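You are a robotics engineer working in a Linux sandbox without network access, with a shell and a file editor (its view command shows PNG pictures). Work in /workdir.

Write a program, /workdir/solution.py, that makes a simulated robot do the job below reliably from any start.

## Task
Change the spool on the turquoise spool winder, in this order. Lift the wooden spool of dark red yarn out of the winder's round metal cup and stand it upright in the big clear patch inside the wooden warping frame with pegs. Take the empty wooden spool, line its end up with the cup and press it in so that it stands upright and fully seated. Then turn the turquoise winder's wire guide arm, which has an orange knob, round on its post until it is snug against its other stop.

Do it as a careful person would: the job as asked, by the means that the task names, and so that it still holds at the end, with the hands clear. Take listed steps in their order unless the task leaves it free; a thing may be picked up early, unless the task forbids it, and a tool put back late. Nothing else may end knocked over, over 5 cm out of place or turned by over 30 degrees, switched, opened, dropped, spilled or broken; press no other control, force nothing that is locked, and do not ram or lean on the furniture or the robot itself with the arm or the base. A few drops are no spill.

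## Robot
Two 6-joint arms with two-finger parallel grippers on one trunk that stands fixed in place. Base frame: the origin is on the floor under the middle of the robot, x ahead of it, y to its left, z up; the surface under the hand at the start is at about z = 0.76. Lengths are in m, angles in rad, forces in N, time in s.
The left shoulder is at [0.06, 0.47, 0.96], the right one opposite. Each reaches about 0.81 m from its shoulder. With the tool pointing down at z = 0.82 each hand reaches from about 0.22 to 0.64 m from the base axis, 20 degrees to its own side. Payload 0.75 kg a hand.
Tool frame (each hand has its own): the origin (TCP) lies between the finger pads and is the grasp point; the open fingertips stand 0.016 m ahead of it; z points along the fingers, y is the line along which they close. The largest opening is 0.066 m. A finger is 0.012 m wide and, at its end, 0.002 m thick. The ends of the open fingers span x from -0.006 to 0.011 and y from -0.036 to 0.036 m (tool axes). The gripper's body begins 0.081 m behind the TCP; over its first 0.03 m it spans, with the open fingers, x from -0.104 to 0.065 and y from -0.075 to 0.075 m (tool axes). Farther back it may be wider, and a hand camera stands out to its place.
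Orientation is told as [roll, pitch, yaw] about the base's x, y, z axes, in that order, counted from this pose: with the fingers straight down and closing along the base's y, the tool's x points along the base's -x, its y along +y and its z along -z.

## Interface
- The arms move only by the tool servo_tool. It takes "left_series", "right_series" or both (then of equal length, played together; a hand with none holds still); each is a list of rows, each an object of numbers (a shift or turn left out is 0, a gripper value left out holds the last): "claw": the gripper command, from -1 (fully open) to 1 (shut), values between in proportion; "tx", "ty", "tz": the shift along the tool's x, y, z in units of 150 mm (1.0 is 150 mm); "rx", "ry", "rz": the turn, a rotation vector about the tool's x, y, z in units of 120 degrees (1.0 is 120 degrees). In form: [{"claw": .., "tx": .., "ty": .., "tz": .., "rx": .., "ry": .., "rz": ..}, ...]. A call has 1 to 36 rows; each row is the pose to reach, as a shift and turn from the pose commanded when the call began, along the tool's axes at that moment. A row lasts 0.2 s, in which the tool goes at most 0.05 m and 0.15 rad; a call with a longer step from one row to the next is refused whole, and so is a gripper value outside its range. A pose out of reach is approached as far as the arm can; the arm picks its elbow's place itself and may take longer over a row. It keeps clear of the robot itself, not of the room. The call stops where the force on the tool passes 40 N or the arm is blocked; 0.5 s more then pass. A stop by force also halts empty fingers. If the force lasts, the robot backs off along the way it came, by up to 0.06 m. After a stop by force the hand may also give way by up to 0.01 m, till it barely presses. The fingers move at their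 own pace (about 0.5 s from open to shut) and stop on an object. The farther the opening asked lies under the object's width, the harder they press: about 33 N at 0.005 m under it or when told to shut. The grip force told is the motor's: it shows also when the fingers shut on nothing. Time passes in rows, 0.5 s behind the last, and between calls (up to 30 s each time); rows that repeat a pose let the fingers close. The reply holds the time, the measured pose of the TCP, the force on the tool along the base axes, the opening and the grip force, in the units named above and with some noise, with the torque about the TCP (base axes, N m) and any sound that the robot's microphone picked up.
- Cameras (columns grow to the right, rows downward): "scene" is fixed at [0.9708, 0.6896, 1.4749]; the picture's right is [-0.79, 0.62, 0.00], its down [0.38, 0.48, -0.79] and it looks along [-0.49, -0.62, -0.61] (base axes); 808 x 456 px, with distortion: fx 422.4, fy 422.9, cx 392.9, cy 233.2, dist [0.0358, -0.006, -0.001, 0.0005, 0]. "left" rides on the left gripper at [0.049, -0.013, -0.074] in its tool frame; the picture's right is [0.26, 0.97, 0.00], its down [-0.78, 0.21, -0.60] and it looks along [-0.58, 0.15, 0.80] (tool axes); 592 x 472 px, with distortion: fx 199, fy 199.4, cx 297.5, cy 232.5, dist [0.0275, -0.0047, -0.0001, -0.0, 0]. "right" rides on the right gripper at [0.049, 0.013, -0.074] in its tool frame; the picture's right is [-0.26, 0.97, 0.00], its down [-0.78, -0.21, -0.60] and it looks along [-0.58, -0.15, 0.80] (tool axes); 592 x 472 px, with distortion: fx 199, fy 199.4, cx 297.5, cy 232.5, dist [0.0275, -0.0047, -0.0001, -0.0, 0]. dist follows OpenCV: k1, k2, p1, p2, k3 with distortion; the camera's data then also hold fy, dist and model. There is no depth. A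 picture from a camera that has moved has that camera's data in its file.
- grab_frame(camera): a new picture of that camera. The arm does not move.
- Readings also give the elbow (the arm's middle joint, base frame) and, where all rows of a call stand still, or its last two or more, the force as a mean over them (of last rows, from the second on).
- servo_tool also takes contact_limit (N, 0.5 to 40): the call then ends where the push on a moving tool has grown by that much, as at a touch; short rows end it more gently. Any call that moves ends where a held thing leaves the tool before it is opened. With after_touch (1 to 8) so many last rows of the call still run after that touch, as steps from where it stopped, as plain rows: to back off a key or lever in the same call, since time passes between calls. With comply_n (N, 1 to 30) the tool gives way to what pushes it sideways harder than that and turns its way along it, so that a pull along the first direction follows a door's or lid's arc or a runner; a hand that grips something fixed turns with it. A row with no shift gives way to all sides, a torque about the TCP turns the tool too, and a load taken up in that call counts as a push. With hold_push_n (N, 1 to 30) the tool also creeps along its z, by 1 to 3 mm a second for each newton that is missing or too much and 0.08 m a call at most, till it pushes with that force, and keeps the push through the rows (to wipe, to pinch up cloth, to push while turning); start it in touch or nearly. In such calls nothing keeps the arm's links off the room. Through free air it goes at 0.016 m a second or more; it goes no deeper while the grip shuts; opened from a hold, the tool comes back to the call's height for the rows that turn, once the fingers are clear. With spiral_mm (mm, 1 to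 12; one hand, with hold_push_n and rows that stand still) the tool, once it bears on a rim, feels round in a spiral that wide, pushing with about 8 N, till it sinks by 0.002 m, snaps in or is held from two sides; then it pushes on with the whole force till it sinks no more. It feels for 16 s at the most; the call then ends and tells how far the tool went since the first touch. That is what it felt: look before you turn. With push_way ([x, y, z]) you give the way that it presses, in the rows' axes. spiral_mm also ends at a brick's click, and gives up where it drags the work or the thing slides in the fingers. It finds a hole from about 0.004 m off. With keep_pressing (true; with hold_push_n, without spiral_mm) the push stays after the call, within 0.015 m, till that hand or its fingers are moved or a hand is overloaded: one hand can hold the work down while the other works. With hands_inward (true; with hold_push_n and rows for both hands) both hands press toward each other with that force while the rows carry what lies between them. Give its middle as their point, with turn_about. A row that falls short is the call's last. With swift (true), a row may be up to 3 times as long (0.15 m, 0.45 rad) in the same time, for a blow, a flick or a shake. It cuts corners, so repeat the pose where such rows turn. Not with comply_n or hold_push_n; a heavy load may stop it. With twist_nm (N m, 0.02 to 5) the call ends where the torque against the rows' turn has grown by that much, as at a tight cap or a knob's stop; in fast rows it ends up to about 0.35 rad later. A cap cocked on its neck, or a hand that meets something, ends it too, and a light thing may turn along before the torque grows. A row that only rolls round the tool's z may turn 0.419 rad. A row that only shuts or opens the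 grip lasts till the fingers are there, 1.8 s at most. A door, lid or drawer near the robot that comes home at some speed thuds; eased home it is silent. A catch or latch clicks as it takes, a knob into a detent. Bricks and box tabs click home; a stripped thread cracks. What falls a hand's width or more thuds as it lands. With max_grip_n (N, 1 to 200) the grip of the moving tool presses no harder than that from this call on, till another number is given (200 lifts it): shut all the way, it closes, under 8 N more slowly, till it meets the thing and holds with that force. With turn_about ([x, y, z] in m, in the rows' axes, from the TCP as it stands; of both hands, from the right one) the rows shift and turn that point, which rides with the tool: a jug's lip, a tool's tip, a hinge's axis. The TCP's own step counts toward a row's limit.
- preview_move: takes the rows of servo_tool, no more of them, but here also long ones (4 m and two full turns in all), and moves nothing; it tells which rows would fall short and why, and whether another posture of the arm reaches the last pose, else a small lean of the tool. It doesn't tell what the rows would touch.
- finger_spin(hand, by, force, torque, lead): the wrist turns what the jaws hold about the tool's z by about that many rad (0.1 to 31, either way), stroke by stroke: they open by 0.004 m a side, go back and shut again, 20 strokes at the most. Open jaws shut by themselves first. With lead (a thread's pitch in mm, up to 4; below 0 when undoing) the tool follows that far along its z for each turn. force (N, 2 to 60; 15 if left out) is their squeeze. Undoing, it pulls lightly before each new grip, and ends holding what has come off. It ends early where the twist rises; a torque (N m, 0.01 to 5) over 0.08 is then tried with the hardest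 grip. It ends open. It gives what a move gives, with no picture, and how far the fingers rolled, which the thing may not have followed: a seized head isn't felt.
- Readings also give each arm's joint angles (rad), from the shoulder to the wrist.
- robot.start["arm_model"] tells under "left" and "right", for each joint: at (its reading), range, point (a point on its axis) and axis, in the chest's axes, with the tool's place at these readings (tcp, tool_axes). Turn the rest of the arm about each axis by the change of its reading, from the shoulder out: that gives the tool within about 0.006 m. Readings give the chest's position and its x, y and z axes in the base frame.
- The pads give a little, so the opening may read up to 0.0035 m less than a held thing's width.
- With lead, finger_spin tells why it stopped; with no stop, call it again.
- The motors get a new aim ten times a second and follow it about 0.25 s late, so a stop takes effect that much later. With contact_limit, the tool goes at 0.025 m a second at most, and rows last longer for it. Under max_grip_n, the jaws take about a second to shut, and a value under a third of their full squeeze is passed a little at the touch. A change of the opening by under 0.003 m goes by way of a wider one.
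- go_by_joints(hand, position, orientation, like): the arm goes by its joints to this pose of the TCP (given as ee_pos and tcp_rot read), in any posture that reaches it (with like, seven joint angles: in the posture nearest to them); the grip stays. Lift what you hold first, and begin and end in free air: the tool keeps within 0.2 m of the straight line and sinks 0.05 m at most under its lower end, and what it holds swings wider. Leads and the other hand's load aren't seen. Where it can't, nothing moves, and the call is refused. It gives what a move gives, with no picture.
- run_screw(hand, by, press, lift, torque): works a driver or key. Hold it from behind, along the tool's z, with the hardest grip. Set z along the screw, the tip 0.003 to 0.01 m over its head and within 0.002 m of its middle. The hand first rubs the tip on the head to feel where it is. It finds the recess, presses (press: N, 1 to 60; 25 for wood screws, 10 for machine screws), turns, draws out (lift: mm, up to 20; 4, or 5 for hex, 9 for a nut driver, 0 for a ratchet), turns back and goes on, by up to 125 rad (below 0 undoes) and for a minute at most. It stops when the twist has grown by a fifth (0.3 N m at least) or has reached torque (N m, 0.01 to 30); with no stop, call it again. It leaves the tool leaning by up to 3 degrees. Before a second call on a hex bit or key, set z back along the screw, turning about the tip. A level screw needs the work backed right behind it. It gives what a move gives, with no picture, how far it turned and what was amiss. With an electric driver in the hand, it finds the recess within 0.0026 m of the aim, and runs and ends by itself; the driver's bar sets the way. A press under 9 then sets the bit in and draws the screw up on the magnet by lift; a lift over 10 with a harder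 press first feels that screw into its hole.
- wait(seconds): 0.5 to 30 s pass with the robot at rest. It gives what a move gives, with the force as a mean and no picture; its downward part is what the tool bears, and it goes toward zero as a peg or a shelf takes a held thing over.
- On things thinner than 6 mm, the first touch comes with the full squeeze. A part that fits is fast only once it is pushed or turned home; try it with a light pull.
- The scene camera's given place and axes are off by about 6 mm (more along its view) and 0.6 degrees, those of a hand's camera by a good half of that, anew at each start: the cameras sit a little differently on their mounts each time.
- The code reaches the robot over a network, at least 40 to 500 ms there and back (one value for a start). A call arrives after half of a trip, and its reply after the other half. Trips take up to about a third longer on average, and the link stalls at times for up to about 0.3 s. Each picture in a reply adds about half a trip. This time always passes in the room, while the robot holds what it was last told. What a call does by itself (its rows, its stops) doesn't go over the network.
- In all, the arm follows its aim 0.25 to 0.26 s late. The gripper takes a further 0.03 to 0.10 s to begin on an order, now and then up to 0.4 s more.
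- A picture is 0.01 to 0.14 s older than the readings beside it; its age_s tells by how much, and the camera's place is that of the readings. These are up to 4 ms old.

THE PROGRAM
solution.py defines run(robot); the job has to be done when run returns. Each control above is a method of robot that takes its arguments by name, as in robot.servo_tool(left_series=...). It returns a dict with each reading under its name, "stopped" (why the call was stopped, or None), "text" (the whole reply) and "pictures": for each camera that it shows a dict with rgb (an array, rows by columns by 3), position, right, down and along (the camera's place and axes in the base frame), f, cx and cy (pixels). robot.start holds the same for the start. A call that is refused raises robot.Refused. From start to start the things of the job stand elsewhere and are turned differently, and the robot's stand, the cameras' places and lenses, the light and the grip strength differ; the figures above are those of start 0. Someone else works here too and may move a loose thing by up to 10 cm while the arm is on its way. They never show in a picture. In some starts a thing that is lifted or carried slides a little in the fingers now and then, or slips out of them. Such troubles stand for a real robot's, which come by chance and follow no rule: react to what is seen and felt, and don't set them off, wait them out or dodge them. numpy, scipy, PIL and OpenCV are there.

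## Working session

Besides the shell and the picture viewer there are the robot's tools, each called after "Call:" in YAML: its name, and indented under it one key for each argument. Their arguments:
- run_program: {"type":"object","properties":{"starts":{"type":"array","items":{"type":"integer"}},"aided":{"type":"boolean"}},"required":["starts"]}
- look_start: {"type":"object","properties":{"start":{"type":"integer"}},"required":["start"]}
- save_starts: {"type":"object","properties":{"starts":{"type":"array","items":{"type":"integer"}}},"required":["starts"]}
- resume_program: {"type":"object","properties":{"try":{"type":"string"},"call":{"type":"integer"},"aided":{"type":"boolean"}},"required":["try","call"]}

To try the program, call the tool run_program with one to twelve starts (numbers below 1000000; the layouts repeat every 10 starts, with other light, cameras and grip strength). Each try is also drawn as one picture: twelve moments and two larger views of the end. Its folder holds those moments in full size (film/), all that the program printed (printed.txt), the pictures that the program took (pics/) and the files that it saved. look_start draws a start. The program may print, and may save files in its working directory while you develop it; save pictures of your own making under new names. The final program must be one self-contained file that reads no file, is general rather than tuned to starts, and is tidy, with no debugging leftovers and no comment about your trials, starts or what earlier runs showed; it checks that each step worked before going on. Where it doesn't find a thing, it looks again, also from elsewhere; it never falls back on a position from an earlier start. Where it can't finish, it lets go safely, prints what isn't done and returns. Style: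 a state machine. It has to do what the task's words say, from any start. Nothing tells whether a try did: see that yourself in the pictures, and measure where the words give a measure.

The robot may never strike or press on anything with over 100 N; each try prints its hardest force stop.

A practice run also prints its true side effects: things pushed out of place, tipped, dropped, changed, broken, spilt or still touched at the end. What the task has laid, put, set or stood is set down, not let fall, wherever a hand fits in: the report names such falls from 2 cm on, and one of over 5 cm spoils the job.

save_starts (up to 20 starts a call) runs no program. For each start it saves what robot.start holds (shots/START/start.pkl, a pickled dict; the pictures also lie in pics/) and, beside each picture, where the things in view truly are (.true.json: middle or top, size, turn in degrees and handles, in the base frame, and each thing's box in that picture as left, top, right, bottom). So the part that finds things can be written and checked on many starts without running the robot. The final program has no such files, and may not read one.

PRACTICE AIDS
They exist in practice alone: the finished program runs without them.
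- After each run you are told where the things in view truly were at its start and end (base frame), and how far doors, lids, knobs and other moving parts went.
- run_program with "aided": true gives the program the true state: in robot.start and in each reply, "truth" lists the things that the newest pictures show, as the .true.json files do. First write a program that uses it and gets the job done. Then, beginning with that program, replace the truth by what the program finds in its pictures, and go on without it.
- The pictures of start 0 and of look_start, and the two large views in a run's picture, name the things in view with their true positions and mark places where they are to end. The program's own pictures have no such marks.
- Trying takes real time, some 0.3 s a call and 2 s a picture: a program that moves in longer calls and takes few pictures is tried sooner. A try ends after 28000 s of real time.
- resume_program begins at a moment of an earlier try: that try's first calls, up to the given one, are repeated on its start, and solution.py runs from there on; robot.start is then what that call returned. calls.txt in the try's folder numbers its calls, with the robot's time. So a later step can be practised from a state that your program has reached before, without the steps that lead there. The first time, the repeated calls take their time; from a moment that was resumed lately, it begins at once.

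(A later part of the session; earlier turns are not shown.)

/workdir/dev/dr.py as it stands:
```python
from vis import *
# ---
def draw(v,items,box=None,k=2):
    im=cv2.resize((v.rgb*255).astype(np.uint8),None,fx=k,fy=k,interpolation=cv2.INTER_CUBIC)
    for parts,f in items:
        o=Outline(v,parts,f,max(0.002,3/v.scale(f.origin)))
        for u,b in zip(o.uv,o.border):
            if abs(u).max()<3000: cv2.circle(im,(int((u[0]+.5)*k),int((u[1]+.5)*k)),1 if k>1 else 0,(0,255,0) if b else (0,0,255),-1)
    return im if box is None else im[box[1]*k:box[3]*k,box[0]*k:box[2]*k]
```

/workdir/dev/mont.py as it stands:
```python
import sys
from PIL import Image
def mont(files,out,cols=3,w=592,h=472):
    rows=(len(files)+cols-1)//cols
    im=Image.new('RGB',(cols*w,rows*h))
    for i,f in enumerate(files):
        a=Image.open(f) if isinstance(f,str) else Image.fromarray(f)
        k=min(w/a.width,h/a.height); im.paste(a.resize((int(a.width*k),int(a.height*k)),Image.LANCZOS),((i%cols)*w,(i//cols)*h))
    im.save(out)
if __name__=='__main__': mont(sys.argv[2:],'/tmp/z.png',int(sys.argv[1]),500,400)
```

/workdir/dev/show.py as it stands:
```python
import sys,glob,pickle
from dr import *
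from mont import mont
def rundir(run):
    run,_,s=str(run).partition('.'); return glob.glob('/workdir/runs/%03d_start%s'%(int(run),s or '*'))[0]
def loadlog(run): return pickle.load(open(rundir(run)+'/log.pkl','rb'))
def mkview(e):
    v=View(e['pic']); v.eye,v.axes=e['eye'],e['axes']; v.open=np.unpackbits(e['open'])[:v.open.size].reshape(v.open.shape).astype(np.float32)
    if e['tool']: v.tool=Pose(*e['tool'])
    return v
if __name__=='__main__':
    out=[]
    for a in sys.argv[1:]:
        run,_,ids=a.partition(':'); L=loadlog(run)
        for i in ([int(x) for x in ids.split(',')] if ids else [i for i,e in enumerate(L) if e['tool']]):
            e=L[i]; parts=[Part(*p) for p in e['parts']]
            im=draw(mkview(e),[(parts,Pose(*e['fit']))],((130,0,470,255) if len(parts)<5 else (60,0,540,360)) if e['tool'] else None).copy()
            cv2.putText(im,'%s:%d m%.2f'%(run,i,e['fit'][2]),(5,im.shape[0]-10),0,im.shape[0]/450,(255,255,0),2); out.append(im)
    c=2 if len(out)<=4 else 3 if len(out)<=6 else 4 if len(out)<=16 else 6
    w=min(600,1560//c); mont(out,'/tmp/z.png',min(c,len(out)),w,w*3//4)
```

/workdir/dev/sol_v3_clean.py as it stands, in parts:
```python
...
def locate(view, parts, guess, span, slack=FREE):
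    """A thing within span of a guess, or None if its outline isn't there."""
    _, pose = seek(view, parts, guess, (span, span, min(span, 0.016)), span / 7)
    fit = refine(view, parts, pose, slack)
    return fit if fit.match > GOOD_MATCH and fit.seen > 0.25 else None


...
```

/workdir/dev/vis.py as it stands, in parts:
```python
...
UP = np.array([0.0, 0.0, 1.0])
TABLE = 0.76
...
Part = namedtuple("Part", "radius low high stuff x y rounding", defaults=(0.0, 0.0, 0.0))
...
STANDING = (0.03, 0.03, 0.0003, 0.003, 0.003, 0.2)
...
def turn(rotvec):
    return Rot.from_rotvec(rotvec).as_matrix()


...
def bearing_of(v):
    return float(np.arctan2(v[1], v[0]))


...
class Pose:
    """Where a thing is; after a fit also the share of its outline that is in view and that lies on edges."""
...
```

Call:
run_program:
  starts: [104,105,106,107,108,109,110,111,112,113,114,115]
  aided: true

```text
start 104: the program ran to its end; ended at 186 s after 89 calls; force stops 0; side effects: none; picture: runs/018_start104/film.png
truly, at the start (base frame, m): full spool middle [0.43, -0.08, 0.887], turned -90.0 degrees; space inside the warping board top [0.7, 0.32, 0.76], turned -90.0 degrees; empty spool middle [0.39, 0.313, 0.811], turned 140.0 degrees; spool winder chuck top [0.43, -0.08, 0.836], turned -90.0 degrees; spool winder guide arm middle [0.405, -0.185, 0.89], turned to 0.0 degrees (shut 0.0, open 75.0); spool winder run key middle [0.32, -0.12, 0.824], slid to -0.0 (shut 0.0, open 0.002); counter zero key middle [0.32, -0.055, 0.824], slid to -0.0 (shut 0.0, open 0.002); spool winder chuck middle [0.43, -0.08, 0.835], turned to -0.0 degrees (shut 0.0, open 360.0); spool winder middle [0.39, -0.05, 0.808], turned -90.0 degrees; taut yarn hank middle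 [0.576, 0.2, 0.813], turned -90.0 degrees; spool winder cord middle [0.429, -0.358, 0.769]
truly, at the end (base frame, m): full spool middle [0.714, 0.32, 0.812], turned -47.0 degrees; space inside the warping board top [0.7, 0.32, 0.76], turned -90.0 degrees; empty spool middle [0.432, -0.08, 0.887], turned 107.0 degrees; spool winder chuck top [0.43, -0.08, 0.836], turned -90.0 degrees; spool winder guide arm middle [0.387, -0.161, 0.89], turned to 75.0 degrees (shut 0.0, open 75.0); spool winder cord middle [0.429, -0.358, 0.769]; spool winder plug middle [0.573, -0.42, 0.78], turned -88.0 degrees
truly, parts that move: spool winder guide arm turns from 0 (shut) to 75 (open) degrees: 0 at the start, 0 to 75 on the way, 75 at the end; spool winder run key slides from 0 (shut) to 2 (open) mm: -0 at the start, -0 to -0 on the way, -0 at the end; counter zero key slides from 0 (shut) to 2 (open) mm: -0 at the start, -0 to -0 on the way, -0 at the end; spool winder chuck turns from 0 (shut) to 360 (open) degrees: -0 at the start, -1.5 to 1 on the way, -1.5 at the end
Done.

start 105: the program ran to its end; ended at 184 s after 86 calls; force stops 0; side effects: none; picture: runs/018_start105/film.png
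truly, at the start (base frame, m): full spool middle [0.48, -0.03, 0.887], turned -90.0 degrees; space inside the warping board top [0.75, 0.37, 0.76], turned -90.0 degrees; empty spool middle [0.506, 0.367, 0.811], turned -13.0 degrees; spool winder chuck top [0.48, -0.03, 0.836], turned -90.0 degrees; spool winder guide arm middle [0.455, -0.135, 0.89], turned to 0.0 degrees (shut 0.0, open 75.0); spool winder run key middle [0.37, -0.07, 0.824], slid to -0.0 (shut 0.0, open 0.002); counter zero key middle [0.37, -0.005, 0.824], slid to -0.0 (shut 0.0, open 0.002); spool winder chuck middle [0.48, -0.03, 0.835], turned to -0.0 degrees (shut 0.0, open 360.0); spool winder middle [0.44, 0.0, 0.808], turned -90.0 degrees; spool winder cord middle [0.479, -0.308, 0.769]; taut yarn hank middle [0.626, 0.25, 0.813], turned -90.0 degrees
truly, at the end (base frame, m): full spool middle [0.762, 0.37, 0.812], turned -48.0 degrees; space inside the warping board top [0.75, 0.37, 0.76], turned -90.0 degrees; empty spool middle [0.481, -0.031, 0.887], turned -49.0 degrees; spool winder chuck top [0.48, -0.03, 0.836], turned -90.0 degrees; spool winder guide arm middle [0.436, -0.111, 0.89], turned to 75.0 degrees (shut 0.0, open 75.0); spool winder cord middle [0.479, -0.308, 0.769]
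truly, parts that move: spool winder guide arm turns from 0 (shut) to 75 (open) degrees: 0 at the start, 0 to 75 on the way, 75 at the end; spool winder run key slides from 0 (shut) to 2 (open) mm: -0 at the start, -0 to -0 on the way, -0 at the end; counter zero key slides from 0 (shut) to 2 (open) mm: -0 at the start, -0 to -0 on the way, -0 at the end; spool winder chuck turns from 0 (shut) to 360 (open) degrees: -0 at the start, -0 to 1 on the way, 0.9 at the end
Done.

start 106: the program ran to its end; ended at 211 s after 96 calls; force stops 0; side effects: none; picture: runs/018_start106/film.png
truly, at the start (base frame, m): full spool middle [0.48, -0.08, 0.887], turned -90.0 degrees; space inside the warping board top [0.75, 0.32, 0.76], turned -90.0 degrees; empty spool middle [0.428, 0.179, 0.811], turned -137.0 degrees; spool winder chuck top [0.48, -0.08, 0.836], turned -90.0 degrees; spool winder guide arm middle [0.455, -0.185, 0.89], turned to 0.0 degrees (shut 0.0, open 75.0); counter zero key middle [0.37, -0.055, 0.824], slid to -0.0 (shut 0.0, open 0.002); spool winder run key middle [0.37, -0.12, 0.824], slid to -0.0 (shut 0.0, open 0.002); spool winder middle [0.44, -0.05, 0.808], turned -90.0 degrees; spool winder chuck middle [0.48, -0.08, 0.835], turned to -0.0 degrees (shut 0.0, open 360.0); taut yarn hank middle [0.626, 0.2, 0.813], turned -90.0 degrees
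truly, at the end (base frame, m): full spool middle [0.759, 0.323, 0.812], turned -50.0 degrees; space inside the warping board top [0.75, 0.32, 0.76], turned -90.0 degrees; empty spool middle [0.479, -0.082, 0.887], turned -153.0 degrees; spool winder chuck top [0.48, -0.08, 0.836], turned -90.0 degrees; spool winder guide arm middle [0.436, -0.161, 0.89], turned to 75.0 degrees (shut 0.0, open 75.0); spool winder cord middle [0.479, -0.358, 0.769]
truly, parts that move: spool winder guide arm turns from 0 (shut) to 75 (open) degrees: 0 at the start, 0 to 75 on the way, 75 at the end; counter zero key slides from 0 (shut) to 2 (open) mm: -0 at the start, -0 to -0 on the way, -0 at the end; spool winder run key slides from 0 (shut) to 2 (open) mm: -0 at the start, -0 to -0 on the way, -0 at the end; spool winder chuck turns from 0 (shut) to 360 (open) degrees: -0 at the start, -1.5 to 3.3 on the way, 3.3 at the end
Done.

start 107: the program ran to its end; ended at 190 s after 87 calls; force stops 0; side effects: none; picture: runs/018_start107/film.png
truly, at the start (base frame, m): full spool middle [0.43, -0.13, 0.887], turned -90.0 degrees; space inside the warping board top [0.7, 0.27, 0.76], turned -90.0 degrees; empty spool middle [0.387, 0.219, 0.811], turned -34.0 degrees; spool winder chuck top [0.43, -0.13, 0.836], turned -90.0 degrees; spool winder guide arm middle [0.405, -0.235, 0.89], turned to 0.0 degrees (shut 0.0, open 75.0); spool winder run key middle [0.32, -0.17, 0.824], slid to -0.0 (shut 0.0, open 0.002); counter zero key middle [0.32, -0.105, 0.824], slid to -0.0 (shut 0.0, open 0.002); spool winder chuck middle [0.43, -0.13, 0.835], turned to -0.0 degrees (shut 0.0, open 360.0); spool winder middle [0.39, -0.1, 0.808], turned -90.0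 degrees; taut yarn hank middle [0.576, 0.15, 0.813], turned -90.0 degrees; spool winder cord middle [0.429, -0.408, 0.769]
truly, at the end (base frame, m): full spool middle [0.712, 0.272, 0.812], turned -49.0 degrees; empty spool middle [0.432, -0.131, 0.887], turned -49.0 degrees; spool winder chuck top [0.43, -0.13, 0.836], turned -90.0 degrees; spool winder guide arm middle [0.387, -0.211, 0.89], turned to 75.0 degrees (shut 0.0, open 75.0); spool winder cord middle [0.429, -0.408, 0.769]; spool winder plug middle [0.573, -0.47, 0.78], turned -88.0 degrees; spool winder run key middle [0.32, -0.17, 0.824], slid to -0.0 (shut 0.0, open 0.002)
truly, parts that move: spool winder guide arm turns from 0 (shut) to 75 (open) degrees: 0 at the start, 0 to 75 on the way, 75 at the end; spool winder run key slides from 0 (shut) to 2 (open) mm: -0 at the start, -0 to -0 on the way, -0 at the end; counter zero key slides from 0 (shut) to 2 (open) mm: -0 at the start, -0 to -0 on the way, -0 at the end; spool winder chuck turns from 0 (shut) to 360 (open) degrees: -0 at the start, -2.1 to 0.7 on the way, -2.1 at the end
Done.

start 108: the program ran to its end; ended at 192 s after 90 calls; force stops 0; side effects: none; picture: runs/018_start108/film.png
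truly, at the start (base frame, m): full spool middle [0.43, -0.13, 0.887], turned -90.0 degrees; space inside the warping board top [0.7, 0.27, 0.76], turned -90.0 degrees; empty spool middle [0.374, 0.156, 0.811], turned 177.0 degrees; spool winder chuck top [0.43, -0.13, 0.836], turned -90.0 degrees; spool winder guide arm middle [0.405, -0.235, 0.89], turned to 0.0 degrees (shut 0.0, open 75.0); spool winder run key middle [0.32, -0.17, 0.824], slid to -0.0 (shut 0.0, open 0.002); counter zero key middle [0.32, -0.105, 0.824], slid to -0.0 (shut 0.0, open 0.002); spool winder chuck middle [0.43, -0.13, 0.835], turned to -0.0 degrees (shut 0.0, open 360.0); spool winder middle [0.39, -0.1, 0.808], turned -90.0 degrees; taut yarn hank middle [0.576, 0.15, 0.813], turned -90.0 degrees; spool winder cord middle [0.429, -0.408, 0.769]
truly, at the end (base frame, m): full spool middle [0.712, 0.271, 0.812], turned -48.0 degrees; empty spool middle [0.432, -0.129, 0.887], turned 161.0 degrees; spool winder chuck top [0.43, -0.13, 0.836], turned -90.0 degrees; spool winder guide arm middle [0.386, -0.211, 0.89], turned to 75.0 degrees (shut 0.0, open 75.0); spool winder cord middle [0.429, -0.408, 0.769]; spool winder plug middle [0.573, -0.47, 0.78], turned -88.0 degrees; spool winder run key middle [0.32, -0.17, 0.824], slid to -0.0 (shut 0.0, open 0.002)
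truly, parts that move: spool winder guide arm turns from 0 (shut) to 75 (open) degrees: 0 at the start, 0 to 75 on the way, 75 at the end; spool winder run key slides from 0 (shut) to 2 (open) mm: -0 at the start, -0 to -0 on the way, -0 at the end; counter zero key slides from 0 (shut) to 2 (open) mm: -0 at the start, -0 to -0 on the way, -0 at the end; spool winder chuck turns from 0 (shut) to 360 (open) degrees: -0 at the start, -0 to 1.3 on the way, 0 at the end
Done.

start 109: the program ran to its end; ended at 208 s after 89 calls; force stops 0; side effects: none; picture: runs/018_start109/film.png
truly, at the start (base frame, m): full spool middle [0.43, -0.03, 0.887], turned -90.0 degrees; space inside the warping board top [0.7, 0.37, 0.76], turned -90.0 degrees; empty spool middle [0.289, 0.23, 0.811], turned 59.0 degrees; spool winder chuck top [0.43, -0.03, 0.836], turned -90.0 degrees; spool winder guide arm middle [0.405, -0.135, 0.89], turned to 0.0 degrees (shut 0.0, open 75.0); counter zero key middle [0.32, -0.005, 0.824], slid to -0.0 (shut 0.0, open 0.002); spool winder middle [0.39, 0.0, 0.808], turned -90.0 degrees; spool winder chuck middle [0.43, -0.03, 0.835], turned to -0.0 degrees (shut 0.0, open 360.0); spool winder run key middle [0.32, -0.07, 0.824], slid to -0.0 (shut 0.0, open 0.002); taut yarn hank middle [0.576, 0.25, 0.813], turned -90.0 degrees; ball winder crank middle [0.56, -0.97, 0.823], turned to 0.0 degrees (shut 0.0, open 360.0); ball winder core middle [0.64, -0.53, 0.807], turned -90.0 degrees; ball winder core middle [0.7, -0.61, 0.807], turned -90.0 degrees
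truly, at the end (base frame, m): full spool middle [0.711, 0.371, 0.812], turned -46.0 degrees; empty spool middle [0.431, -0.03, 0.887], turned 51.0 degrees; spool winder chuck top [0.43, -0.03, 0.836], turned -90.0 degrees; spool winder guide arm middle [0.386, -0.111, 0.89], turned to 75.0 degrees (shut 0.0, open 75.0); spool winder cord middle [0.429, -0.308, 0.769]; spool winder plug middle [0.573, -0.37, 0.78], turned -88.0 degrees
truly, parts that move: spool winder guide arm turns from 0 (shut) to 75 (open) degrees: 0 at the start, 0 to 75 on the way, 75 at the end; counter zero key slides from 0 (shut) to 2 (open) mm: -0 at the start, -0 to -0 on the way, -0 at the end; spool winder chuck turns from 0 (shut) to 360 (open) degrees: -0 at the start, -1.6 to 0.5 on the way, -1.6 at the end; spool winder run key slides from 0 (shut) to 2 (open) mm: -0 at the start, -0 to -0 on the way, -0 at the end; ball winder crank turns from 0 (shut) to 360 (open) degrees: 0 at the start, 0 to 0 on the way, 0 at the end
Done.

start 110: the program ran to its end; ended at 231 s after 109 calls; force stops 0; side effects: none; picture: runs/018_start110/film.png
truly, at the start (base frame, m): full spool middle [0.48, -0.08, 0.887], turned -90.0 degrees; space inside the warping board top [0.75, 0.32, 0.76], turned -90.0 degrees; empty spool middle [0.391, 0.205, 0.811], turned -180.0 degrees; spool winder chuck top [0.48, -0.08, 0.836], turned -90.0 degrees; spool winder guide arm middle [0.455, -0.185, 0.89], turned to 0.0 degrees (shut 0.0, open 75.0); spool winder run key middle [0.37, -0.12, 0.824], slid to -0.0 (shut 0.0, open 0.002); counter zero key middle [0.37, -0.055, 0.824], slid to -0.0 (shut 0.0, open 0.002); spool winder chuck middle [0.48, -0.08, 0.835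], turned to -0.0 degrees (shut 0.0, open 360.0); spool winder middle [0.44, -0.05, 0.808], turned -90.0 degrees; spool winder cord middle [0.479, -0.358, 0.769]
truly, at the end (base frame, m): full spool middle [0.761, 0.32, 0.812], turned -49.0 degrees; empty spool middle [0.481, -0.078, 0.887], turned 164.0 degrees; spool winder chuck top [0.48, -0.08, 0.836], turned -90.0 degrees; spool winder guide arm middle [0.437, -0.161, 0.89], turned to 75.0 degrees (shut 0.0, open 75.0); spool winder cord middle [0.479, -0.358, 0.769]
truly, parts that move: spool winder guide arm turns from 0 (shut) to 75 (open) degrees: 0 at the start, 0 to 75 on the way, 75 at the end; spool winder run key slides from 0 (shut) to 2 (open) mm: -0 at the start, -0 to -0 on the way, -0 at the end; counter zero key slides from 0 (shut) to 2 (open) mm: -0 at the start, -0 to -0 on the way, -0 at the end; spool winder chuck turns from 0 (shut) to 360 (open) degrees: -0 at the start, -0.9 to 0.2 on the way, -0.7 at the end
find_patch: no clear patch shows in the frame
Done.

start 111: the program ran to its end; ended at 223 s after 92 calls; force stops 0; side effects: none; picture: runs/018_start111/film.png
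truly, at the start (base frame, m): full spool middle [0.43, -0.08, 0.887], turned -90.0 degrees; space inside the warping board top [0.7, 0.32, 0.76], turned -90.0 degrees; empty spool middle [0.319, 0.22, 0.811], turned -79.0 degrees; spool winder chuck top [0.43, -0.08, 0.836], turned -90.0 degrees; spool winder guide arm middle [0.405, -0.185, 0.89], turned to 0.0 degrees (shut 0.0, open 75.0); spool winder run key middle [0.32, -0.12, 0.824], slid to -0.0 (shut 0.0, open 0.002); counter zero key middle [0.32, -0.055, 0.824], slid to -0.0 (shut 0.0, open 0.002); spool winder chuck middle [0.43, -0.08, 0.835], turned to -0.0 degrees (shut 0.0, open 360.0); spool winder middle [0.39, -0.05, 0.808], turned -90.0 degrees; taut yarn hank middle [0.576, 0.2, 0.813], turned -90.0 degrees; spool winder cord middle [0.429, -0.358, 0.769]
truly, at the end (base frame, m): full spool middle [0.71, 0.319, 0.812], turned -49.0 degrees; empty spool middle [0.431, -0.08, 0.887], turned -90.0 degrees; spool winder chuck top [0.43, -0.08, 0.836], turned -90.0 degrees; spool winder guide arm middle [0.386, -0.161, 0.89], turned to 75.0 degrees (shut 0.0, open 75.0); spool winder cord middle [0.429, -0.358, 0.769]; spool winder plug middle [0.573, -0.42, 0.78], turned -88.0 degrees
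truly, parts that move: spool winder guide arm turns from 0 (shut) to 75 (open) degrees: 0 at the start, 0 to 75 on the way, 75 at the end; spool winder run key slides from 0 (shut) to 2 (open) mm: -0 at the start, -0 to -0 on the way, -0 at the end; counter zero key slides from 0 (shut) to 2 (open) mm: -0 at the start, -0 to -0 on the way, -0 at the end; spool winder chuck turns from 0 (shut) to 360 (open) degrees: -0 at the start, -1.6 to -0 on the way, -1.6 at the end
Done.

start 112: the program ran to its end; ended at 208 s after 89 calls; force stops 0; side effects: none; picture: runs/018_start112/film.png
truly, at the start (base frame, m): full spool middle [0.43, -0.08, 0.887], turned -90.0 degrees; space inside the warping board top [0.7, 0.32, 0.76], turned -90.0 degrees; empty spool middle [0.319, 0.213, 0.811], turned 26.0 degrees; spool winder chuck top [0.43, -0.08, 0.836], turned -90.0 degrees; spool winder guide arm middle [0.405, -0.185, 0.89], turned to 0.0 degrees (shut 0.0, open 75.0); spool winder run key middle [0.32, -0.12, 0.824], slid to -0.0 (shut 0.0, open 0.002); counter zero key middle [0.32, -0.055, 0.824], slid to -0.0 (shut 0.0, open 0.002); spool winder chuck middle [0.43, -0.08, 0.835], turned to -0.0 degrees (shut 0.0, open 360.0); spool winder middle [0.39, -0.05, 0.808], turned -90.0 degrees; taut yarn hank middle [0.576, 0.2, 0.813], turned -90.0 degrees; spool winder cord middle [0.429, -0.358, 0.769]
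truly, at the end (base frame, m): full spool middle [0.713, 0.319, 0.812], turned -47.0 degrees; space inside the warping board top [0.7, 0.32, 0.76], turned -90.0 degrees; empty spool middle [0.429, -0.081, 0.887], turned 14.0 degrees; spool winder chuck top [0.43, -0.08, 0.836], turned -90.0 degrees; spool winder guide arm middle [0.387, -0.161, 0.89], turned to 75.0 degrees (shut 0.0, open 75.0); spool winder cord middle [0.429, -0.358, 0.769]; spool winder plug middle [0.573, -0.42, 0.78], turned -88.0 degrees
truly, parts that move: spool winder guide arm turns from 0 (shut) to 75 (open) degrees: 0 at the start, 0 to 75 on the way, 75 at the end; spool winder run key slides from 0 (shut) to 2 (open) mm: -0 at the start, -0 to -0 on the way, -0 at the end; counter zero key slides from 0 (shut) to 2 (open) mm: -0 at the start, -0 to -0 on the way, -0 at the end; spool winder chuck turns from 0 (shut) to 360 (open) degrees: -0 at the start, -0 to 1.6 on the way, 1.1 at the end
Done.

start 113: the program ran to its end; ended at 182 s after 88 calls; force stops 0; side effects: none; picture: runs/018_start113/film.png
truly, at the start (base frame, m): full spool middle [0.43, -0.08, 0.887], turned -90.0 degrees; space inside the warping board top [0.7, 0.32, 0.76], turned -90.0 degrees; empty spool middle [0.385, 0.16, 0.811], turned 101.0 degrees; spool winder chuck top [0.43, -0.08, 0.836], turned -90.0 degrees; spool winder guide arm middle [0.405, -0.185, 0.89], turned to 0.0 degrees (shut 0.0, open 75.0); spool winder run key middle [0.32, -0.12, 0.824], slid to -0.0 (shut 0.0, open 0.002); counter zero key middle [0.32, -0.055, 0.824], slid to -0.0 (shut 0.0, open 0.002); spool winder chuck middle [0.43, -0.08, 0.835], turned to -0.0 degrees (shut 0.0, open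 360.0); spool winder middle [0.39, -0.05, 0.808], turned -90.0 degrees; spool winder cord middle [0.429, -0.358, 0.769]; taut yarn hank middle [0.576, 0.2, 0.813], turned -90.0 degrees
truly, at the end (base frame, m): full spool middle [0.711, 0.322, 0.812], turned -46.0 degrees; space inside the warping board top [0.7, 0.32, 0.76], turned -90.0 degrees; empty spool middle [0.431, -0.079, 0.887], turned 88.0 degrees; spool winder chuck top [0.43, -0.08, 0.836], turned -90.0 degrees; spool winder guide arm middle [0.386, -0.161, 0.89], turned to 75.0 degrees (shut 0.0, open 75.0); spool winder cord middle [0.429, -0.358, 0.769]; spool winder plug middle [0.573, -0.42, 0.78], turned -88.0 degrees
truly, parts that move: spool winder guide arm turns from 0 (shut) to 75 (open) degrees: 0 at the start, 0 to 75 on the way, 75 at the end; spool winder run key slides from 0 (shut) to 2 (open) mm: -0 at the start, -0 to -0 on the way, -0 at the end; counter zero key slides from 0 (shut) to 2 (open) mm: -0 at the start, -0 to -0 on the way, -0 at the end; spool winder chuck turns from 0 (shut) to 360 (open) degrees: -0 at the start, -0 to 1.6 on the way, 1.2 at the end
Done.

start 114: the program ran to its end; ended at 185 s after 90 calls; force stops 0; side effects: none; picture: runs/018_start114/film.png
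truly, at the start (base frame, m): full spool middle [0.43, -0.08, 0.887], turned -90.0 degrees; space inside the warping board top [0.7, 0.32, 0.76], turned -90.0 degrees; empty spool middle [0.39, 0.313, 0.811], turned 140.0 degrees; spool winder chuck top [0.43, -0.08, 0.836], turned -90.0 degrees; spool winder guide arm middle [0.405, -0.185, 0.89], turned to 0.0 degrees (shut 0.0, open 75.0); spool winder run key middle [0.32, -0.12, 0.824], slid to -0.0 (shut 0.0, open 0.002); counter zero key middle [0.32, -0.055, 0.824], slid to -0.0 (shut 0.0, open 0.002); spool winder chuck middle [0.43, -0.08, 0.835], turned to -0.0 degrees (shut 0.0, open 360.0); spool winder middle [0.39, -0.05, 0.808], turned -90.0 degrees; spool winder cord middle [0.429, -0.358, 0.769]; taut yarn hank middle [0.576, 0.2, 0.813], turned -90.0 degrees
truly, at the end (base frame, m): full spool middle [0.712, 0.321, 0.812], turned -46.0 degrees; empty spool middle [0.432, -0.081, 0.887], turned 106.0 degrees; spool winder chuck top [0.43, -0.08, 0.836], turned -90.0 degrees; spool winder guide arm middle [0.387, -0.161, 0.89], turned to 75.0 degrees (shut 0.0, open 75.0); spool winder cord middle [0.429, -0.358, 0.769]; spool winder plug middle [0.573, -0.42, 0.78], turned -88.0 degrees
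truly, parts that move: spool winder guide arm turns from 0 (shut) to 75 (open) degrees: 0 at the start, 0 to 75 on the way, 75 at the end; spool winder run key slides from 0 (shut) to 2 (open) mm: -0 at the start, -0 to -0 on the way, -0 at the end; counter zero key slides from 0 (shut) to 2 (open) mm: -0 at the start, -0 to -0 on the way, -0 at the end; spool winder chuck turns from 0 (shut) to 360 (open) degrees: -0 at the start, -0.6 to 0.2 on the way, -0.3 at the end
Done.

start 115: the program ran to its end; ended at 237 s after 106 calls; force stops 1, the hardest at 40 N; side effects: none; picture: runs/018_start115/film.png
truly, at the start (base frame, m): full spool middle [0.48, -0.03, 0.887], turned -90.0 degrees; space inside the warping board top [0.75, 0.37, 0.76], turned -90.0 degrees; empty spool middle [0.506, 0.367, 0.811], turned -13.0 degrees; spool winder chuck top [0.48, -0.03, 0.836], turned -90.0 degrees; spool winder guide arm middle [0.455, -0.135, 0.89], turned to 0.0 degrees (shut 0.0, open 75.0); counter zero key middle [0.37, -0.005, 0.824], slid to -0.0 (shut 0.0, open 0.002); spool winder middle [0.44, 0.0, 0.808], turned -90.0 degrees; spool winder run key middle [0.37, -0.07, 0.824], slid to -0.0 (shut 0.0, open 0.002); spool winder chuck middle [0.48, -0.03, 0.835], turned to -0.0 degrees (shut 0.0, open 360.0); ball winder crank middle [0.61, -0.97, 0.823], turned to 0.0 degrees (shut 0.0, open 360.0); taut yarn hank middle [0.626, 0.25, 0.813], turned -90.0 degrees
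truly, at the end (base frame, m): full spool middle [0.761, 0.371, 0.812], turned -45.0 degrees; space inside the warping board top [0.75, 0.37, 0.76], turned -90.0 degrees; empty spool middle [0.481, -0.031, 0.887], turned -50.0 degrees; spool winder chuck top [0.48, -0.03, 0.836], turned -90.0 degrees; spool winder guide arm middle [0.436, -0.111, 0.89], turned to 75.0 degrees (shut 0.0, open 75.0); spool winder cord middle [0.479, -0.308, 0.769]
truly, parts that move: spool winder guide arm turns from 0 (shut) to 75 (open) degrees: 0 at the start, 0 to 75 on the way, 75 at the end; counter zero key slides from 0 (shut) to 2 (open) mm: -0 at the start, -0 to -0 on the way, -0 at the end; spool winder run key slides from 0 (shut) to 2 (open) mm: -0 at the start, -0 to -0 on the way, -0 at the end; spool winder chuck turns from 0 (shut) to 360 (open) degrees: -0 at the start, -0.8 to 2.6 on the way, 2.3 at the end; ball winder crank turns from 0 (shut) to 360 (open) degrees: 0 at the start, 0 to 0 on the way, 0 at the end
swing_guide: stopped in row 6 (right hand): the force on the tool passed its limit at 40 N (the readings are from after the stop); the commanded pose is now the measured one
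Done.
```

```bash
cd /workdir/dev && sed -n '/STATE reach_guide/,$p' ../runs/018_start115/trace.txt | cut -c1-170 | head -60; echo; sed -n '1,/STATE check_spool/p' ../runs/018_start110/trace.txt | cut -c1-130 | grep -v "^l go\|^r go"
```

```text
STATE reach_guide cpu 20
l go t135.7 [290. 516.7 1099. 0.2 -0. ] miss [0. -0.3 -1. ] F [-7 -4 -7] w66.0/0 
r go t140.7 [396. -112.3 1015.7 25. -0. ] miss [1.2 0.7 -0.3] F [5 5 2] w66.0/0 g0.0
fit 81 v27 8 grey [478.2 -25.5 838.5] [0.8 0.3 1.2] m0.75 s0.93
fit 82 v27 8 grey [478.2 -25.5 838.5] [0.8 0.3 1.2] m0.74 s0.93
fit 83 v27 8 grey [478.1 -25.5 838.5] [0.8 0.3 1.2] m0.74 s0.93
fit 84 v27 8 grey [478.2 -25.5 838.5] [0.8 0.3 1.2] m0.74 s0.93
fit 85 v27 8 grey [478.1 -25.5 838.5] [0.8 0.3 1.2] m0.75 s0.93
fit 86 v27 8 grey [478.2 -25.5 838.5] [0.8 0.3 1.2] m0.74 s0.93
fit 87 v27 8 grey [478.2 -25.5 838.5] [0.8 0.3 1.2] m0.74 s0.93
fit 88 v27 8 grey [478.2 -25.5 838.5] [0.8 0.3 1.2] m0.74 s0.93
fit 89 v27 8 grey [478.2 -25.5 838.5] [0.8 0.3 1.2] m0.74 s0.93
fit 90 v27 8 grey [478.2 -25.5 838.5] [0.8 0.3 1.2] m0.74 s0.93
fit 91 v27 8 grey [478.2 -25.5 838.5] [0.8 0.3 1.2] m0.75 s0.93
fit 92 v27 8 grey [478.2 -25.5 838.5] [0.8 0.3 1.2] m0.74 s0.93
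fit 93 v27 8 grey [478.1 -25.5 838.5] [0.8 0.3 1.2] m0.75 s0.93
fit 94 v27 8 grey [478.2 -25.5 838.5] [0.8 0.3 1.2] m0.74 s0.93
fit 95 v27 8 grey [478.1 -25.5 838.5] [0.8 0.3 1.2] m0.75 s0.93
fit 96 v27 8 grey [478.2 -25.5 838.5] [0.8 0.3 1.2] m0.74 s0.93
r go t147.0 [389.3 -119.6 984.2 44.9 20.1] miss [1.3 0.7 -1.8] F [8 8 1] w66.0/0 g0.0
fit 99 v28 8 grey [483.2 -31.5 839.7] [0.3 -0.3 0.2] m0.66 s0.81
fit 100 v28 8 grey [483.3 -31.5 839.6] [0.3 -0.3 0.2] m0.66 s0.81
r go t151.1 [374.1 -134.7 1008.5 10.6 -20. ] miss [-0.2 0.2 2.5] F [-10 -9 -7] w66.0/0 g0.0
fit 101 v29 8 grey [474.8 -22.9 838.3] [1.2 0.8 1.4] m0.70 s0.89
fit 102 v29 8 grey [474.8 -22.9 838.3] [1.2 0.8 1.4] m0.70 s0.89
CAL right [0. 0. 0. -0.4 2.2 -1.7] mount [1.6 -1.6 1.2] -> [485. -36.6 836. ] yaw -0.6 miss 0.2 0.74 0.66 0.70
STATE check_guide cpu 24
r go t156.0 [450.5 -135.6 992.5 0.4 38.4] miss [-0.8 0.2 2.9] F [-16 -13 -6] w66.0/0 g0.0
fit 103 v30 7 grey [484.6 -37.5 835.6] [-0.1 -0. -0.5] m0.69 s0.67
GUIDE 0.93 0
STATE swing_guide cpu 24
r go t158.8 [481.8 -136.3 962.8 -0.2 38.2] miss [0.9 0.5 -1.5] F [-12 -10 -7] w44.9/0 g0.0
r go t161.1 [480.9 -137.3 925.6 -0.3 38.2] miss [0. -0.4 -3.7] F [4 3 1] w44.9/0 g0.0
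r rest t163.3 [480.8 -135.8 927.2 -0. 38.3] F [-6 -4 0] w21.8/10 g-0.0
r go t167.6 [450.5 -89. 927.3 0.2 -23.1] miss [0.2 1.9 -1.9] F [-4 -3 0] w21.8/10 g65.7
r go t169.4 [447.3 -87.7 927.3 0.1 -26.8] miss [0.3 2. -1.9] F [19 19 9] w21.8/10 g69.6
r go t171.3 [444.2 -86.3 927.1 0.2 -30.2] miss [0.5 2.3 -2.1] F [9 11 4] w21.8/10 g73.0
r go t173.2 [442.2 -86.5 927. 0.6 -34.1] miss [1.9 1.3 -2.2] F [18 19 3] w21.8/10 {'heard': 'click'} g75.0
r go t174.9 [442.2 -87.2 927. 1. -38.1] miss [5.4 0.1 -2.2] F [13 13 8] w21.5/10 stopped in row 6 (right hand): the force on the tool passed {'stops so far': '1, the hard
swing_guide: stopped in row 6 (right hand): the force on the tool passed its limit at 40 N (the readings are from after the stop); the commanded pose is now the measured 
STATE regroup cpu 24
r rest t177.4 [442.3 -87. 927.3 1. -38. ] F [-6 -7 -2] w39.6/0 {'stops so far': '1, the hardest at 40 N'} g74.9
r go t180.3 [433.9 -94.7 990.5 0.8 -38. ] miss [0.5 1.2 -6.8] F [16 18 6] w39.6/0 {'stops so far': '1, the hardest at 40 N'} g74.9
STATE next_step cpu 24
STATE reach_guide cpu 24
r go t183.9 [396. -113.4 1011.6 24.4 -0.3] miss [1.2 -0.4 -4.4] F [10 8 2] w65.7/0 {'stops so far': '1, the hardest at 40 N'} g74.9
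fit 104 v31 8 grey [485.1 -36.8 835.9] [0.1 0. -0.6] m0.72 s0.93
fit 105 v31 8 grey [485.1 -36.8 835.9] [0.1 0. -0.6] m0.72 s0.93
fit 106 v31 8 grey [485.1 -36.8 835.9] [0.1 0. -0.6] m0.71 s0.93
fit 107 v31 8 grey [485.1 -36.8 835.9] [0.1 0. -0.6] m0.72 s0.93
fit 108 v31 8 grey [485.1 -36.8 835.9] [0. 0. -0.6] m0.71 s0.93
fit 109 v31 8 grey [485.1 -36.8 835.9] [0.1 0. -0.6] m0.72 s0.93
fit 110 v31 8 grey [485.1 -36.8 835.9] [0. 0. -0.6] m0.72 s0.93
fit 111 v31 8 grey [485.1 -36.8 835.9] [0.1 0. -0.6] m0.72 s0.93
fit 112 v31 8 grey [485.1 -36.8 835.9] [0.1 0. -0.6] m0.71 s0.93
fit 113 v31 8 grey [485.1 -36.8 835.9] [0.1 0. -0.6] m0.72 s0.93
fit 114 v31 8 grey [485.1 -36.8 835.9] [0.1 0. -0.6] m0.72 s0.93
fit 115 v31 8 grey [485.1 -36.8 835.8] [0.1 0. -0.6] m0.72 s0.93
fit 116 v31 8 grey [485.1 -36.8 835.9] [0.1 0. -0.5] m0.72 s0.93
fit 117 v31 8 grey [485.1 -36.8 835.9] [0.1 0. -0.6] m0.72 s0.93

STATE survey cpu 1
fit 0 v3 8 grey [478.2 -91.8 836. ] [-0. 0. 0.9] m0.89 s1.00
fit 1 v4 3 wood [384. 195.8 760. ] [0. -0. 57.3] m0.99 s1.00
fit 6 v6 8 grey [491.6 -67.5 828.8] [3.9 -4.2 11.8] m0.40 s0.94
fit 7 v6 8 grey [491.6 -67.7 828.6] [4. -4. 7.9] m0.41 s0.96
fit 8 v6 8 grey [491.5 -67.3 828.9] [4.1 -4.1 8.5] m0.41 s0.95
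fit 9 v6 8 grey [491.3 -67.2 828.8] [4.6 -3.5 -4.5] m0.84 s1.00
fit 10 v6 8 grey [491.3 -67.2 828.9] [4.5 -3.5 -4.5] m0.84 s1.00
fit 11 v6 8 grey [491.5 -67.4 828.8] [4.1 -4. 8. ] m0.41 s0.95
fit 12 v6 8 grey [491.5 -67.3 828.9] [4.1 -4.1 8.6] m0.41 s0.95
fit 14 v6 8 grey [491.3 -67.2 828.9] [4.5 -3.5 -4.5] m0.84 s1.00
fit 15 v6 8 grey [491.3 -67.2 828.9] [4.5 -3.5 -4.5] m0.84 s1.00
fit 16 v6 8 grey [491.3 -67.2 828.9] [4.5 -3.5 -4.5] m0.84 s1.00
fit 17 v6 8 grey [491.5 -67.7 828.7] [3.9 -4. 8.5] m0.41 s0.95
fit 18 v6 8 grey [491.5 -67.3 828.9] [4.1 -4.1 8.6] m0.41 s0.95
fit 19 v6 8 grey [491.3 -67.2 828.9] [4.5 -3.5 -4.5] m0.84 s1.00
fit 20 v6 8 grey [491.3 -67.2 828.9] [4.5 -3.5 -4.5] m0.84 s1.00
fit 21 v6 8 grey [491.3 -67.2 828.9] [4.5 -3.5 -4.5] m0.84 s1.00
fit 22 v6 8 grey [491.3 -67.2 828.9] [4.5 -3.5 -4.5] m0.84 s1.00
fit 23 v7 8 grey [483.3 -74.3 826.5] [5.2 -3.9 -5.2] m0.94 s0.82
fit 24 v7 8 grey [483.3 -74.3 826.5] [5.2 -3.9 -5.2] m0.94 s0.82
fit 25 v8 8 grey [487.6 -70.2 829.5] [4. -2.9 -4.5] m0.88 s0.89
fit 26 v8 8 grey [487.6 -70.2 829.5] [4. -2.9 -4.5] m0.88 s0.89
CAL left [0. 0.2 0.4 1.2 -3.8 -3.9] mount [0.2 -2.2 1. ] -> [475.6 -90.6 836. ] yaw -1.1 miss 0.5 0.84 0.94 0.88
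STATE find_patch cpu 8
find_patch: no clear patch shows in the frame
STATE regroup cpu 9
STATE survey cpu 9
fit 30 v12 8 grey [478.2 -91.9 836. ] [-0. 0. 0.8] m0.90 s1.00
fit 31 v13 3 wood [384. 195.7 760. ] [0. -0. 57.3] m0.99 s1.00
fit 35 v15 8 grey [475.2 -91.4 835.9] [-0.3 0.3 10.6] m0.42 s0.95
fit 36 v15 8 grey [475.1 -90.9 836.1] [-0.2 0.2 11.4] m0.43 s0.95
fit 37 v15 8 grey [475.3 -90.6 836.1] [-0. 0. -1.1] m0.91 s1.00
fit 38 v15 8 grey [475.3 -90.6 836.1] [-0. 0. -1.1] m0.91 s1.00
fit 39 v15 8 grey [475.3 -90.6 836.1] [-0. 0. -1.1] m0.91 s1.00
fit 40 v15 8 grey [475.3 -90.6 836.1] [-0. 0. -1.1] m0.91 s1.00
fit 41 v15 8 grey [475.3 -90.6 836. ] [-0. 0. -1.1] m0.91 s1.00
fit 42 v15 8 grey [475.3 -90.6 836.1] [-0. 0. -1.1] m0.91 s1.00
fit 43 v15 8 grey [475.3 -90.6 836.1] [-0.1 0. -1.1] m0.90 s1.00
fit 44 v15 8 grey [475.3 -90.6 836.1] [-0. 0. -1.1] m0.91 s1.00
fit 45 v15 8 grey [475.3 -90.6 836.1] [-0.1 0. -1.1] m0.91 s1.00
fit 46 v15 8 grey [475.3 -90.6 836.1] [-0. 0. -1.1] m0.91 s1.00
fit 47 v15 8 grey [475.3 -90.6 836.1] [-0.1 0. -1.1] m0.91 s1.00
fit 48 v15 8 grey [475.3 -90.6 836.1] [-0. 0. -1.1] m0.91 s1.00
fit 49 v15 8 grey [475.3 -90.6 836.1] [-0.1 0. -1.1] m0.90 s1.00
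fit 50 v15 8 grey [475.3 -90.6 836.1] [-0. 0. -1.1] m0.91 s1.00
fit 51 v15 8 grey [475.3 -90.6 836.1] [-0.1 0. -1.1] m0.91 s1.00
fit 52 v15 8 grey [475.3 -90.6 836.1] [-0. 0. -1.1] m0.91 s1.00
fit 53 v16 8 grey [475.9 -90.8 835.5] [0.1 0.1 -1.1] m0.93 s0.82
fit 54 v16 8 grey [475.9 -90.8 835.5] [0.1 0.1 -1.1] m0.93 s0.82
fit 55 v17 8 grey [475.6 -90.4 836.1] [0. -0.1 -1.1] m0.89 s0.89
fit 56 v17 8 grey [475.6 -90.4 836.1] [0. -0.1 -1.1] m0.89 s0.89
CAL left [-0. 0.2 0.4 1.3 -3.8 -3.9] mount [0.2 -2.4 0.8] -> [475.7 -90.9 836. ] yaw -1.1 miss 0.5 0.91 0.93 0.89
STATE find_patch cpu 17
fit 59 v20 7 wood [850.4 182.7 755. ] [-0. -0. -0.8] m0.68 s0.99
STATE next_step cpu 17
STATE check_spool cpu 17
```

```bash
cd /workdir/dev && export OMP_NUM_THREADS=1; grep -h "^r go.*click" ../runs/01[3478]_*/trace.txt | grep -o "g[0-9.]*$" | sort | uniq -c | tr '\n' ' '; echo; for d in ../runs/01[378]_*; do echo -n "$(basename $d | cut -d_ -f2): "; sed -n '/STATE find_patch/,/STATE next_step/p' $d/trace.txt | grep -c "^l go" | tr '\n' ' '; grep " 7 wood" $d/trace.txt | grep -o "m0.[0-9]*" | tr '\n' ' '; done; python3 show.py 18.110:27,28,29,57,58,59
```

```text
      1 g74.1       1 g74.2       2 g74.5       4 g74.6       2 g74.7       1 g74.9      12 g75.0 
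start14: 29 m0.64 start15: 31 m0.69 start16: 34 m0.76 start17: 33 m0.73 start18: 31 m0.71 start19: 34 m0.72 start20: 31 m0.66 start21: 39 m0.78 start22: 32 m0.69 start23: 34 m0.79 start103: 1 m0.62 start104: 1 m0.71 start105: 1 m0.62 start106: 1 m0.66 start107: 1 m0.51 start108: 1 m0.62 start109: 1 m0.62 start110: 9 m0.68 start111: 1 m0.61 start112: 1 m0.65 start113: 1 m0.68 start114: 1 m0.68 start115: 1 m0.66 
```

View /tmp/z.png

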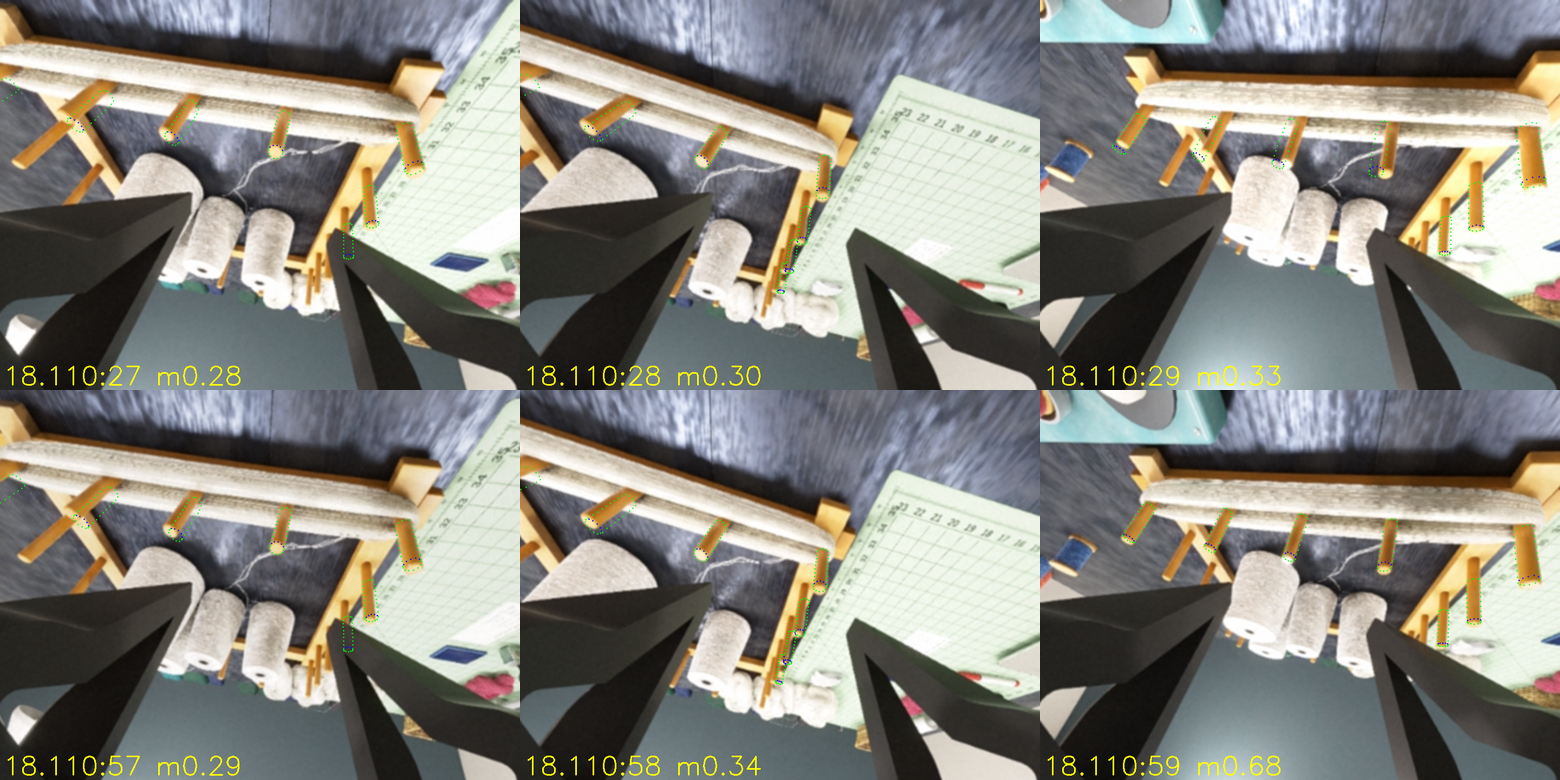

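```bash
cd /workdir/dev && export OMP_NUM_THREADS=1; cat > k9.py <<'E'
from cal import *
import time
for s in range(104,116):
    L=loadlog('18.%d'%s)
    for i,e in enumerate(L):
        if e['state']=='find_patch':
            v=mkview(e); pegs=[Part(*p) for p in e['parts']]; pr=Pose(*e['prior']); pr=Pose(np.r_[pr.origin[:2],TABLE],pr.axes); t0=time.time()
            fits=[locate(v,pegs,Pose(pr.origin,turn(y*UP)@pr.axes),0.035,STANDING) for y in np.radians([0,-2,2,-4,4])]
            print(s,i,'prior yaw %.1f'%np.degrees(bearing_of(pr.axes[:,0])),' '.join('-' if not f else '%.2f/%.1f/%.0f'%(f.match,np.degrees(bearing_of(f.axes[:,0])),f.origin[2]*1e3) for f in fits),'%.1fs'%(time.time()-t0))
E
python3 k9.py
```

```text
104 26 prior yaw 0.0 0.71/-0.5/760 0.64/-0.5/755 0.58/-0.4/765 - 0.52/-0.4/770 0.5s
105 24 prior yaw 1.0 0.62/0.9/765 0.62/0.9/765 0.72/0.8/760 0.67/0.8/755 - 0.4s
106 24 prior yaw 1.0 0.66/-0.3/760 0.63/-0.2/755 0.67/-0.3/760 - 0.69/-0.2/760 0.4s
107 25 prior yaw -1.0 0.53/0.6/760 - 0.53/0.6/760 - - 0.4s
108 25 prior yaw 0.0 0.62/-0.7/760 0.62/-0.7/760 0.56/-0.7/750 - - 0.4s
109 30 prior yaw 0.0 0.62/0.1/755 0.60/0.1/760 0.59/0.2/760 - - 0.4s
110 27 prior yaw 2.0 - 0.65/-0.8/765 - 0.65/-0.8/765 - 0.4s
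110 28 prior yaw 2.0 - 0.52/-0.6/765 - 0.58/-1.0/760 - 0.4s
110 29 prior yaw 2.0 - 0.67/-0.8/760 - 0.68/-0.8/755 - 0.4s
110 57 prior yaw 2.0 - 0.65/-0.8/765 - 0.65/-0.8/765 - 0.4s
110 58 prior yaw 2.0 - 0.58/-0.9/760 - 0.52/-0.6/765 - 0.4s
110 59 prior yaw 2.0 0.68/-0.8/755 0.70/-0.8/760 - 0.68/-0.8/755 - 0.4s
111 27 prior yaw 0.0 0.61/1.0/760 0.57/0.9/750 0.55/0.9/755 - - 0.4s
112 27 prior yaw 0.0 0.65/0.7/760 0.57/0.6/750 0.66/0.7/760 - - 0.4s
113 26 prior yaw 1.0 0.68/0.0/755 0.68/0.0/755 - - - 0.4s
114 29 prior yaw 0.0 0.68/-0.5/760 0.68/-0.5/760 0.50/-0.5/770 - - 0.4s
115 28 prior yaw 0.0 0.66/0.8/755 - 0.71/0.8/760 - 0.45/1.9/765 0.4s
```

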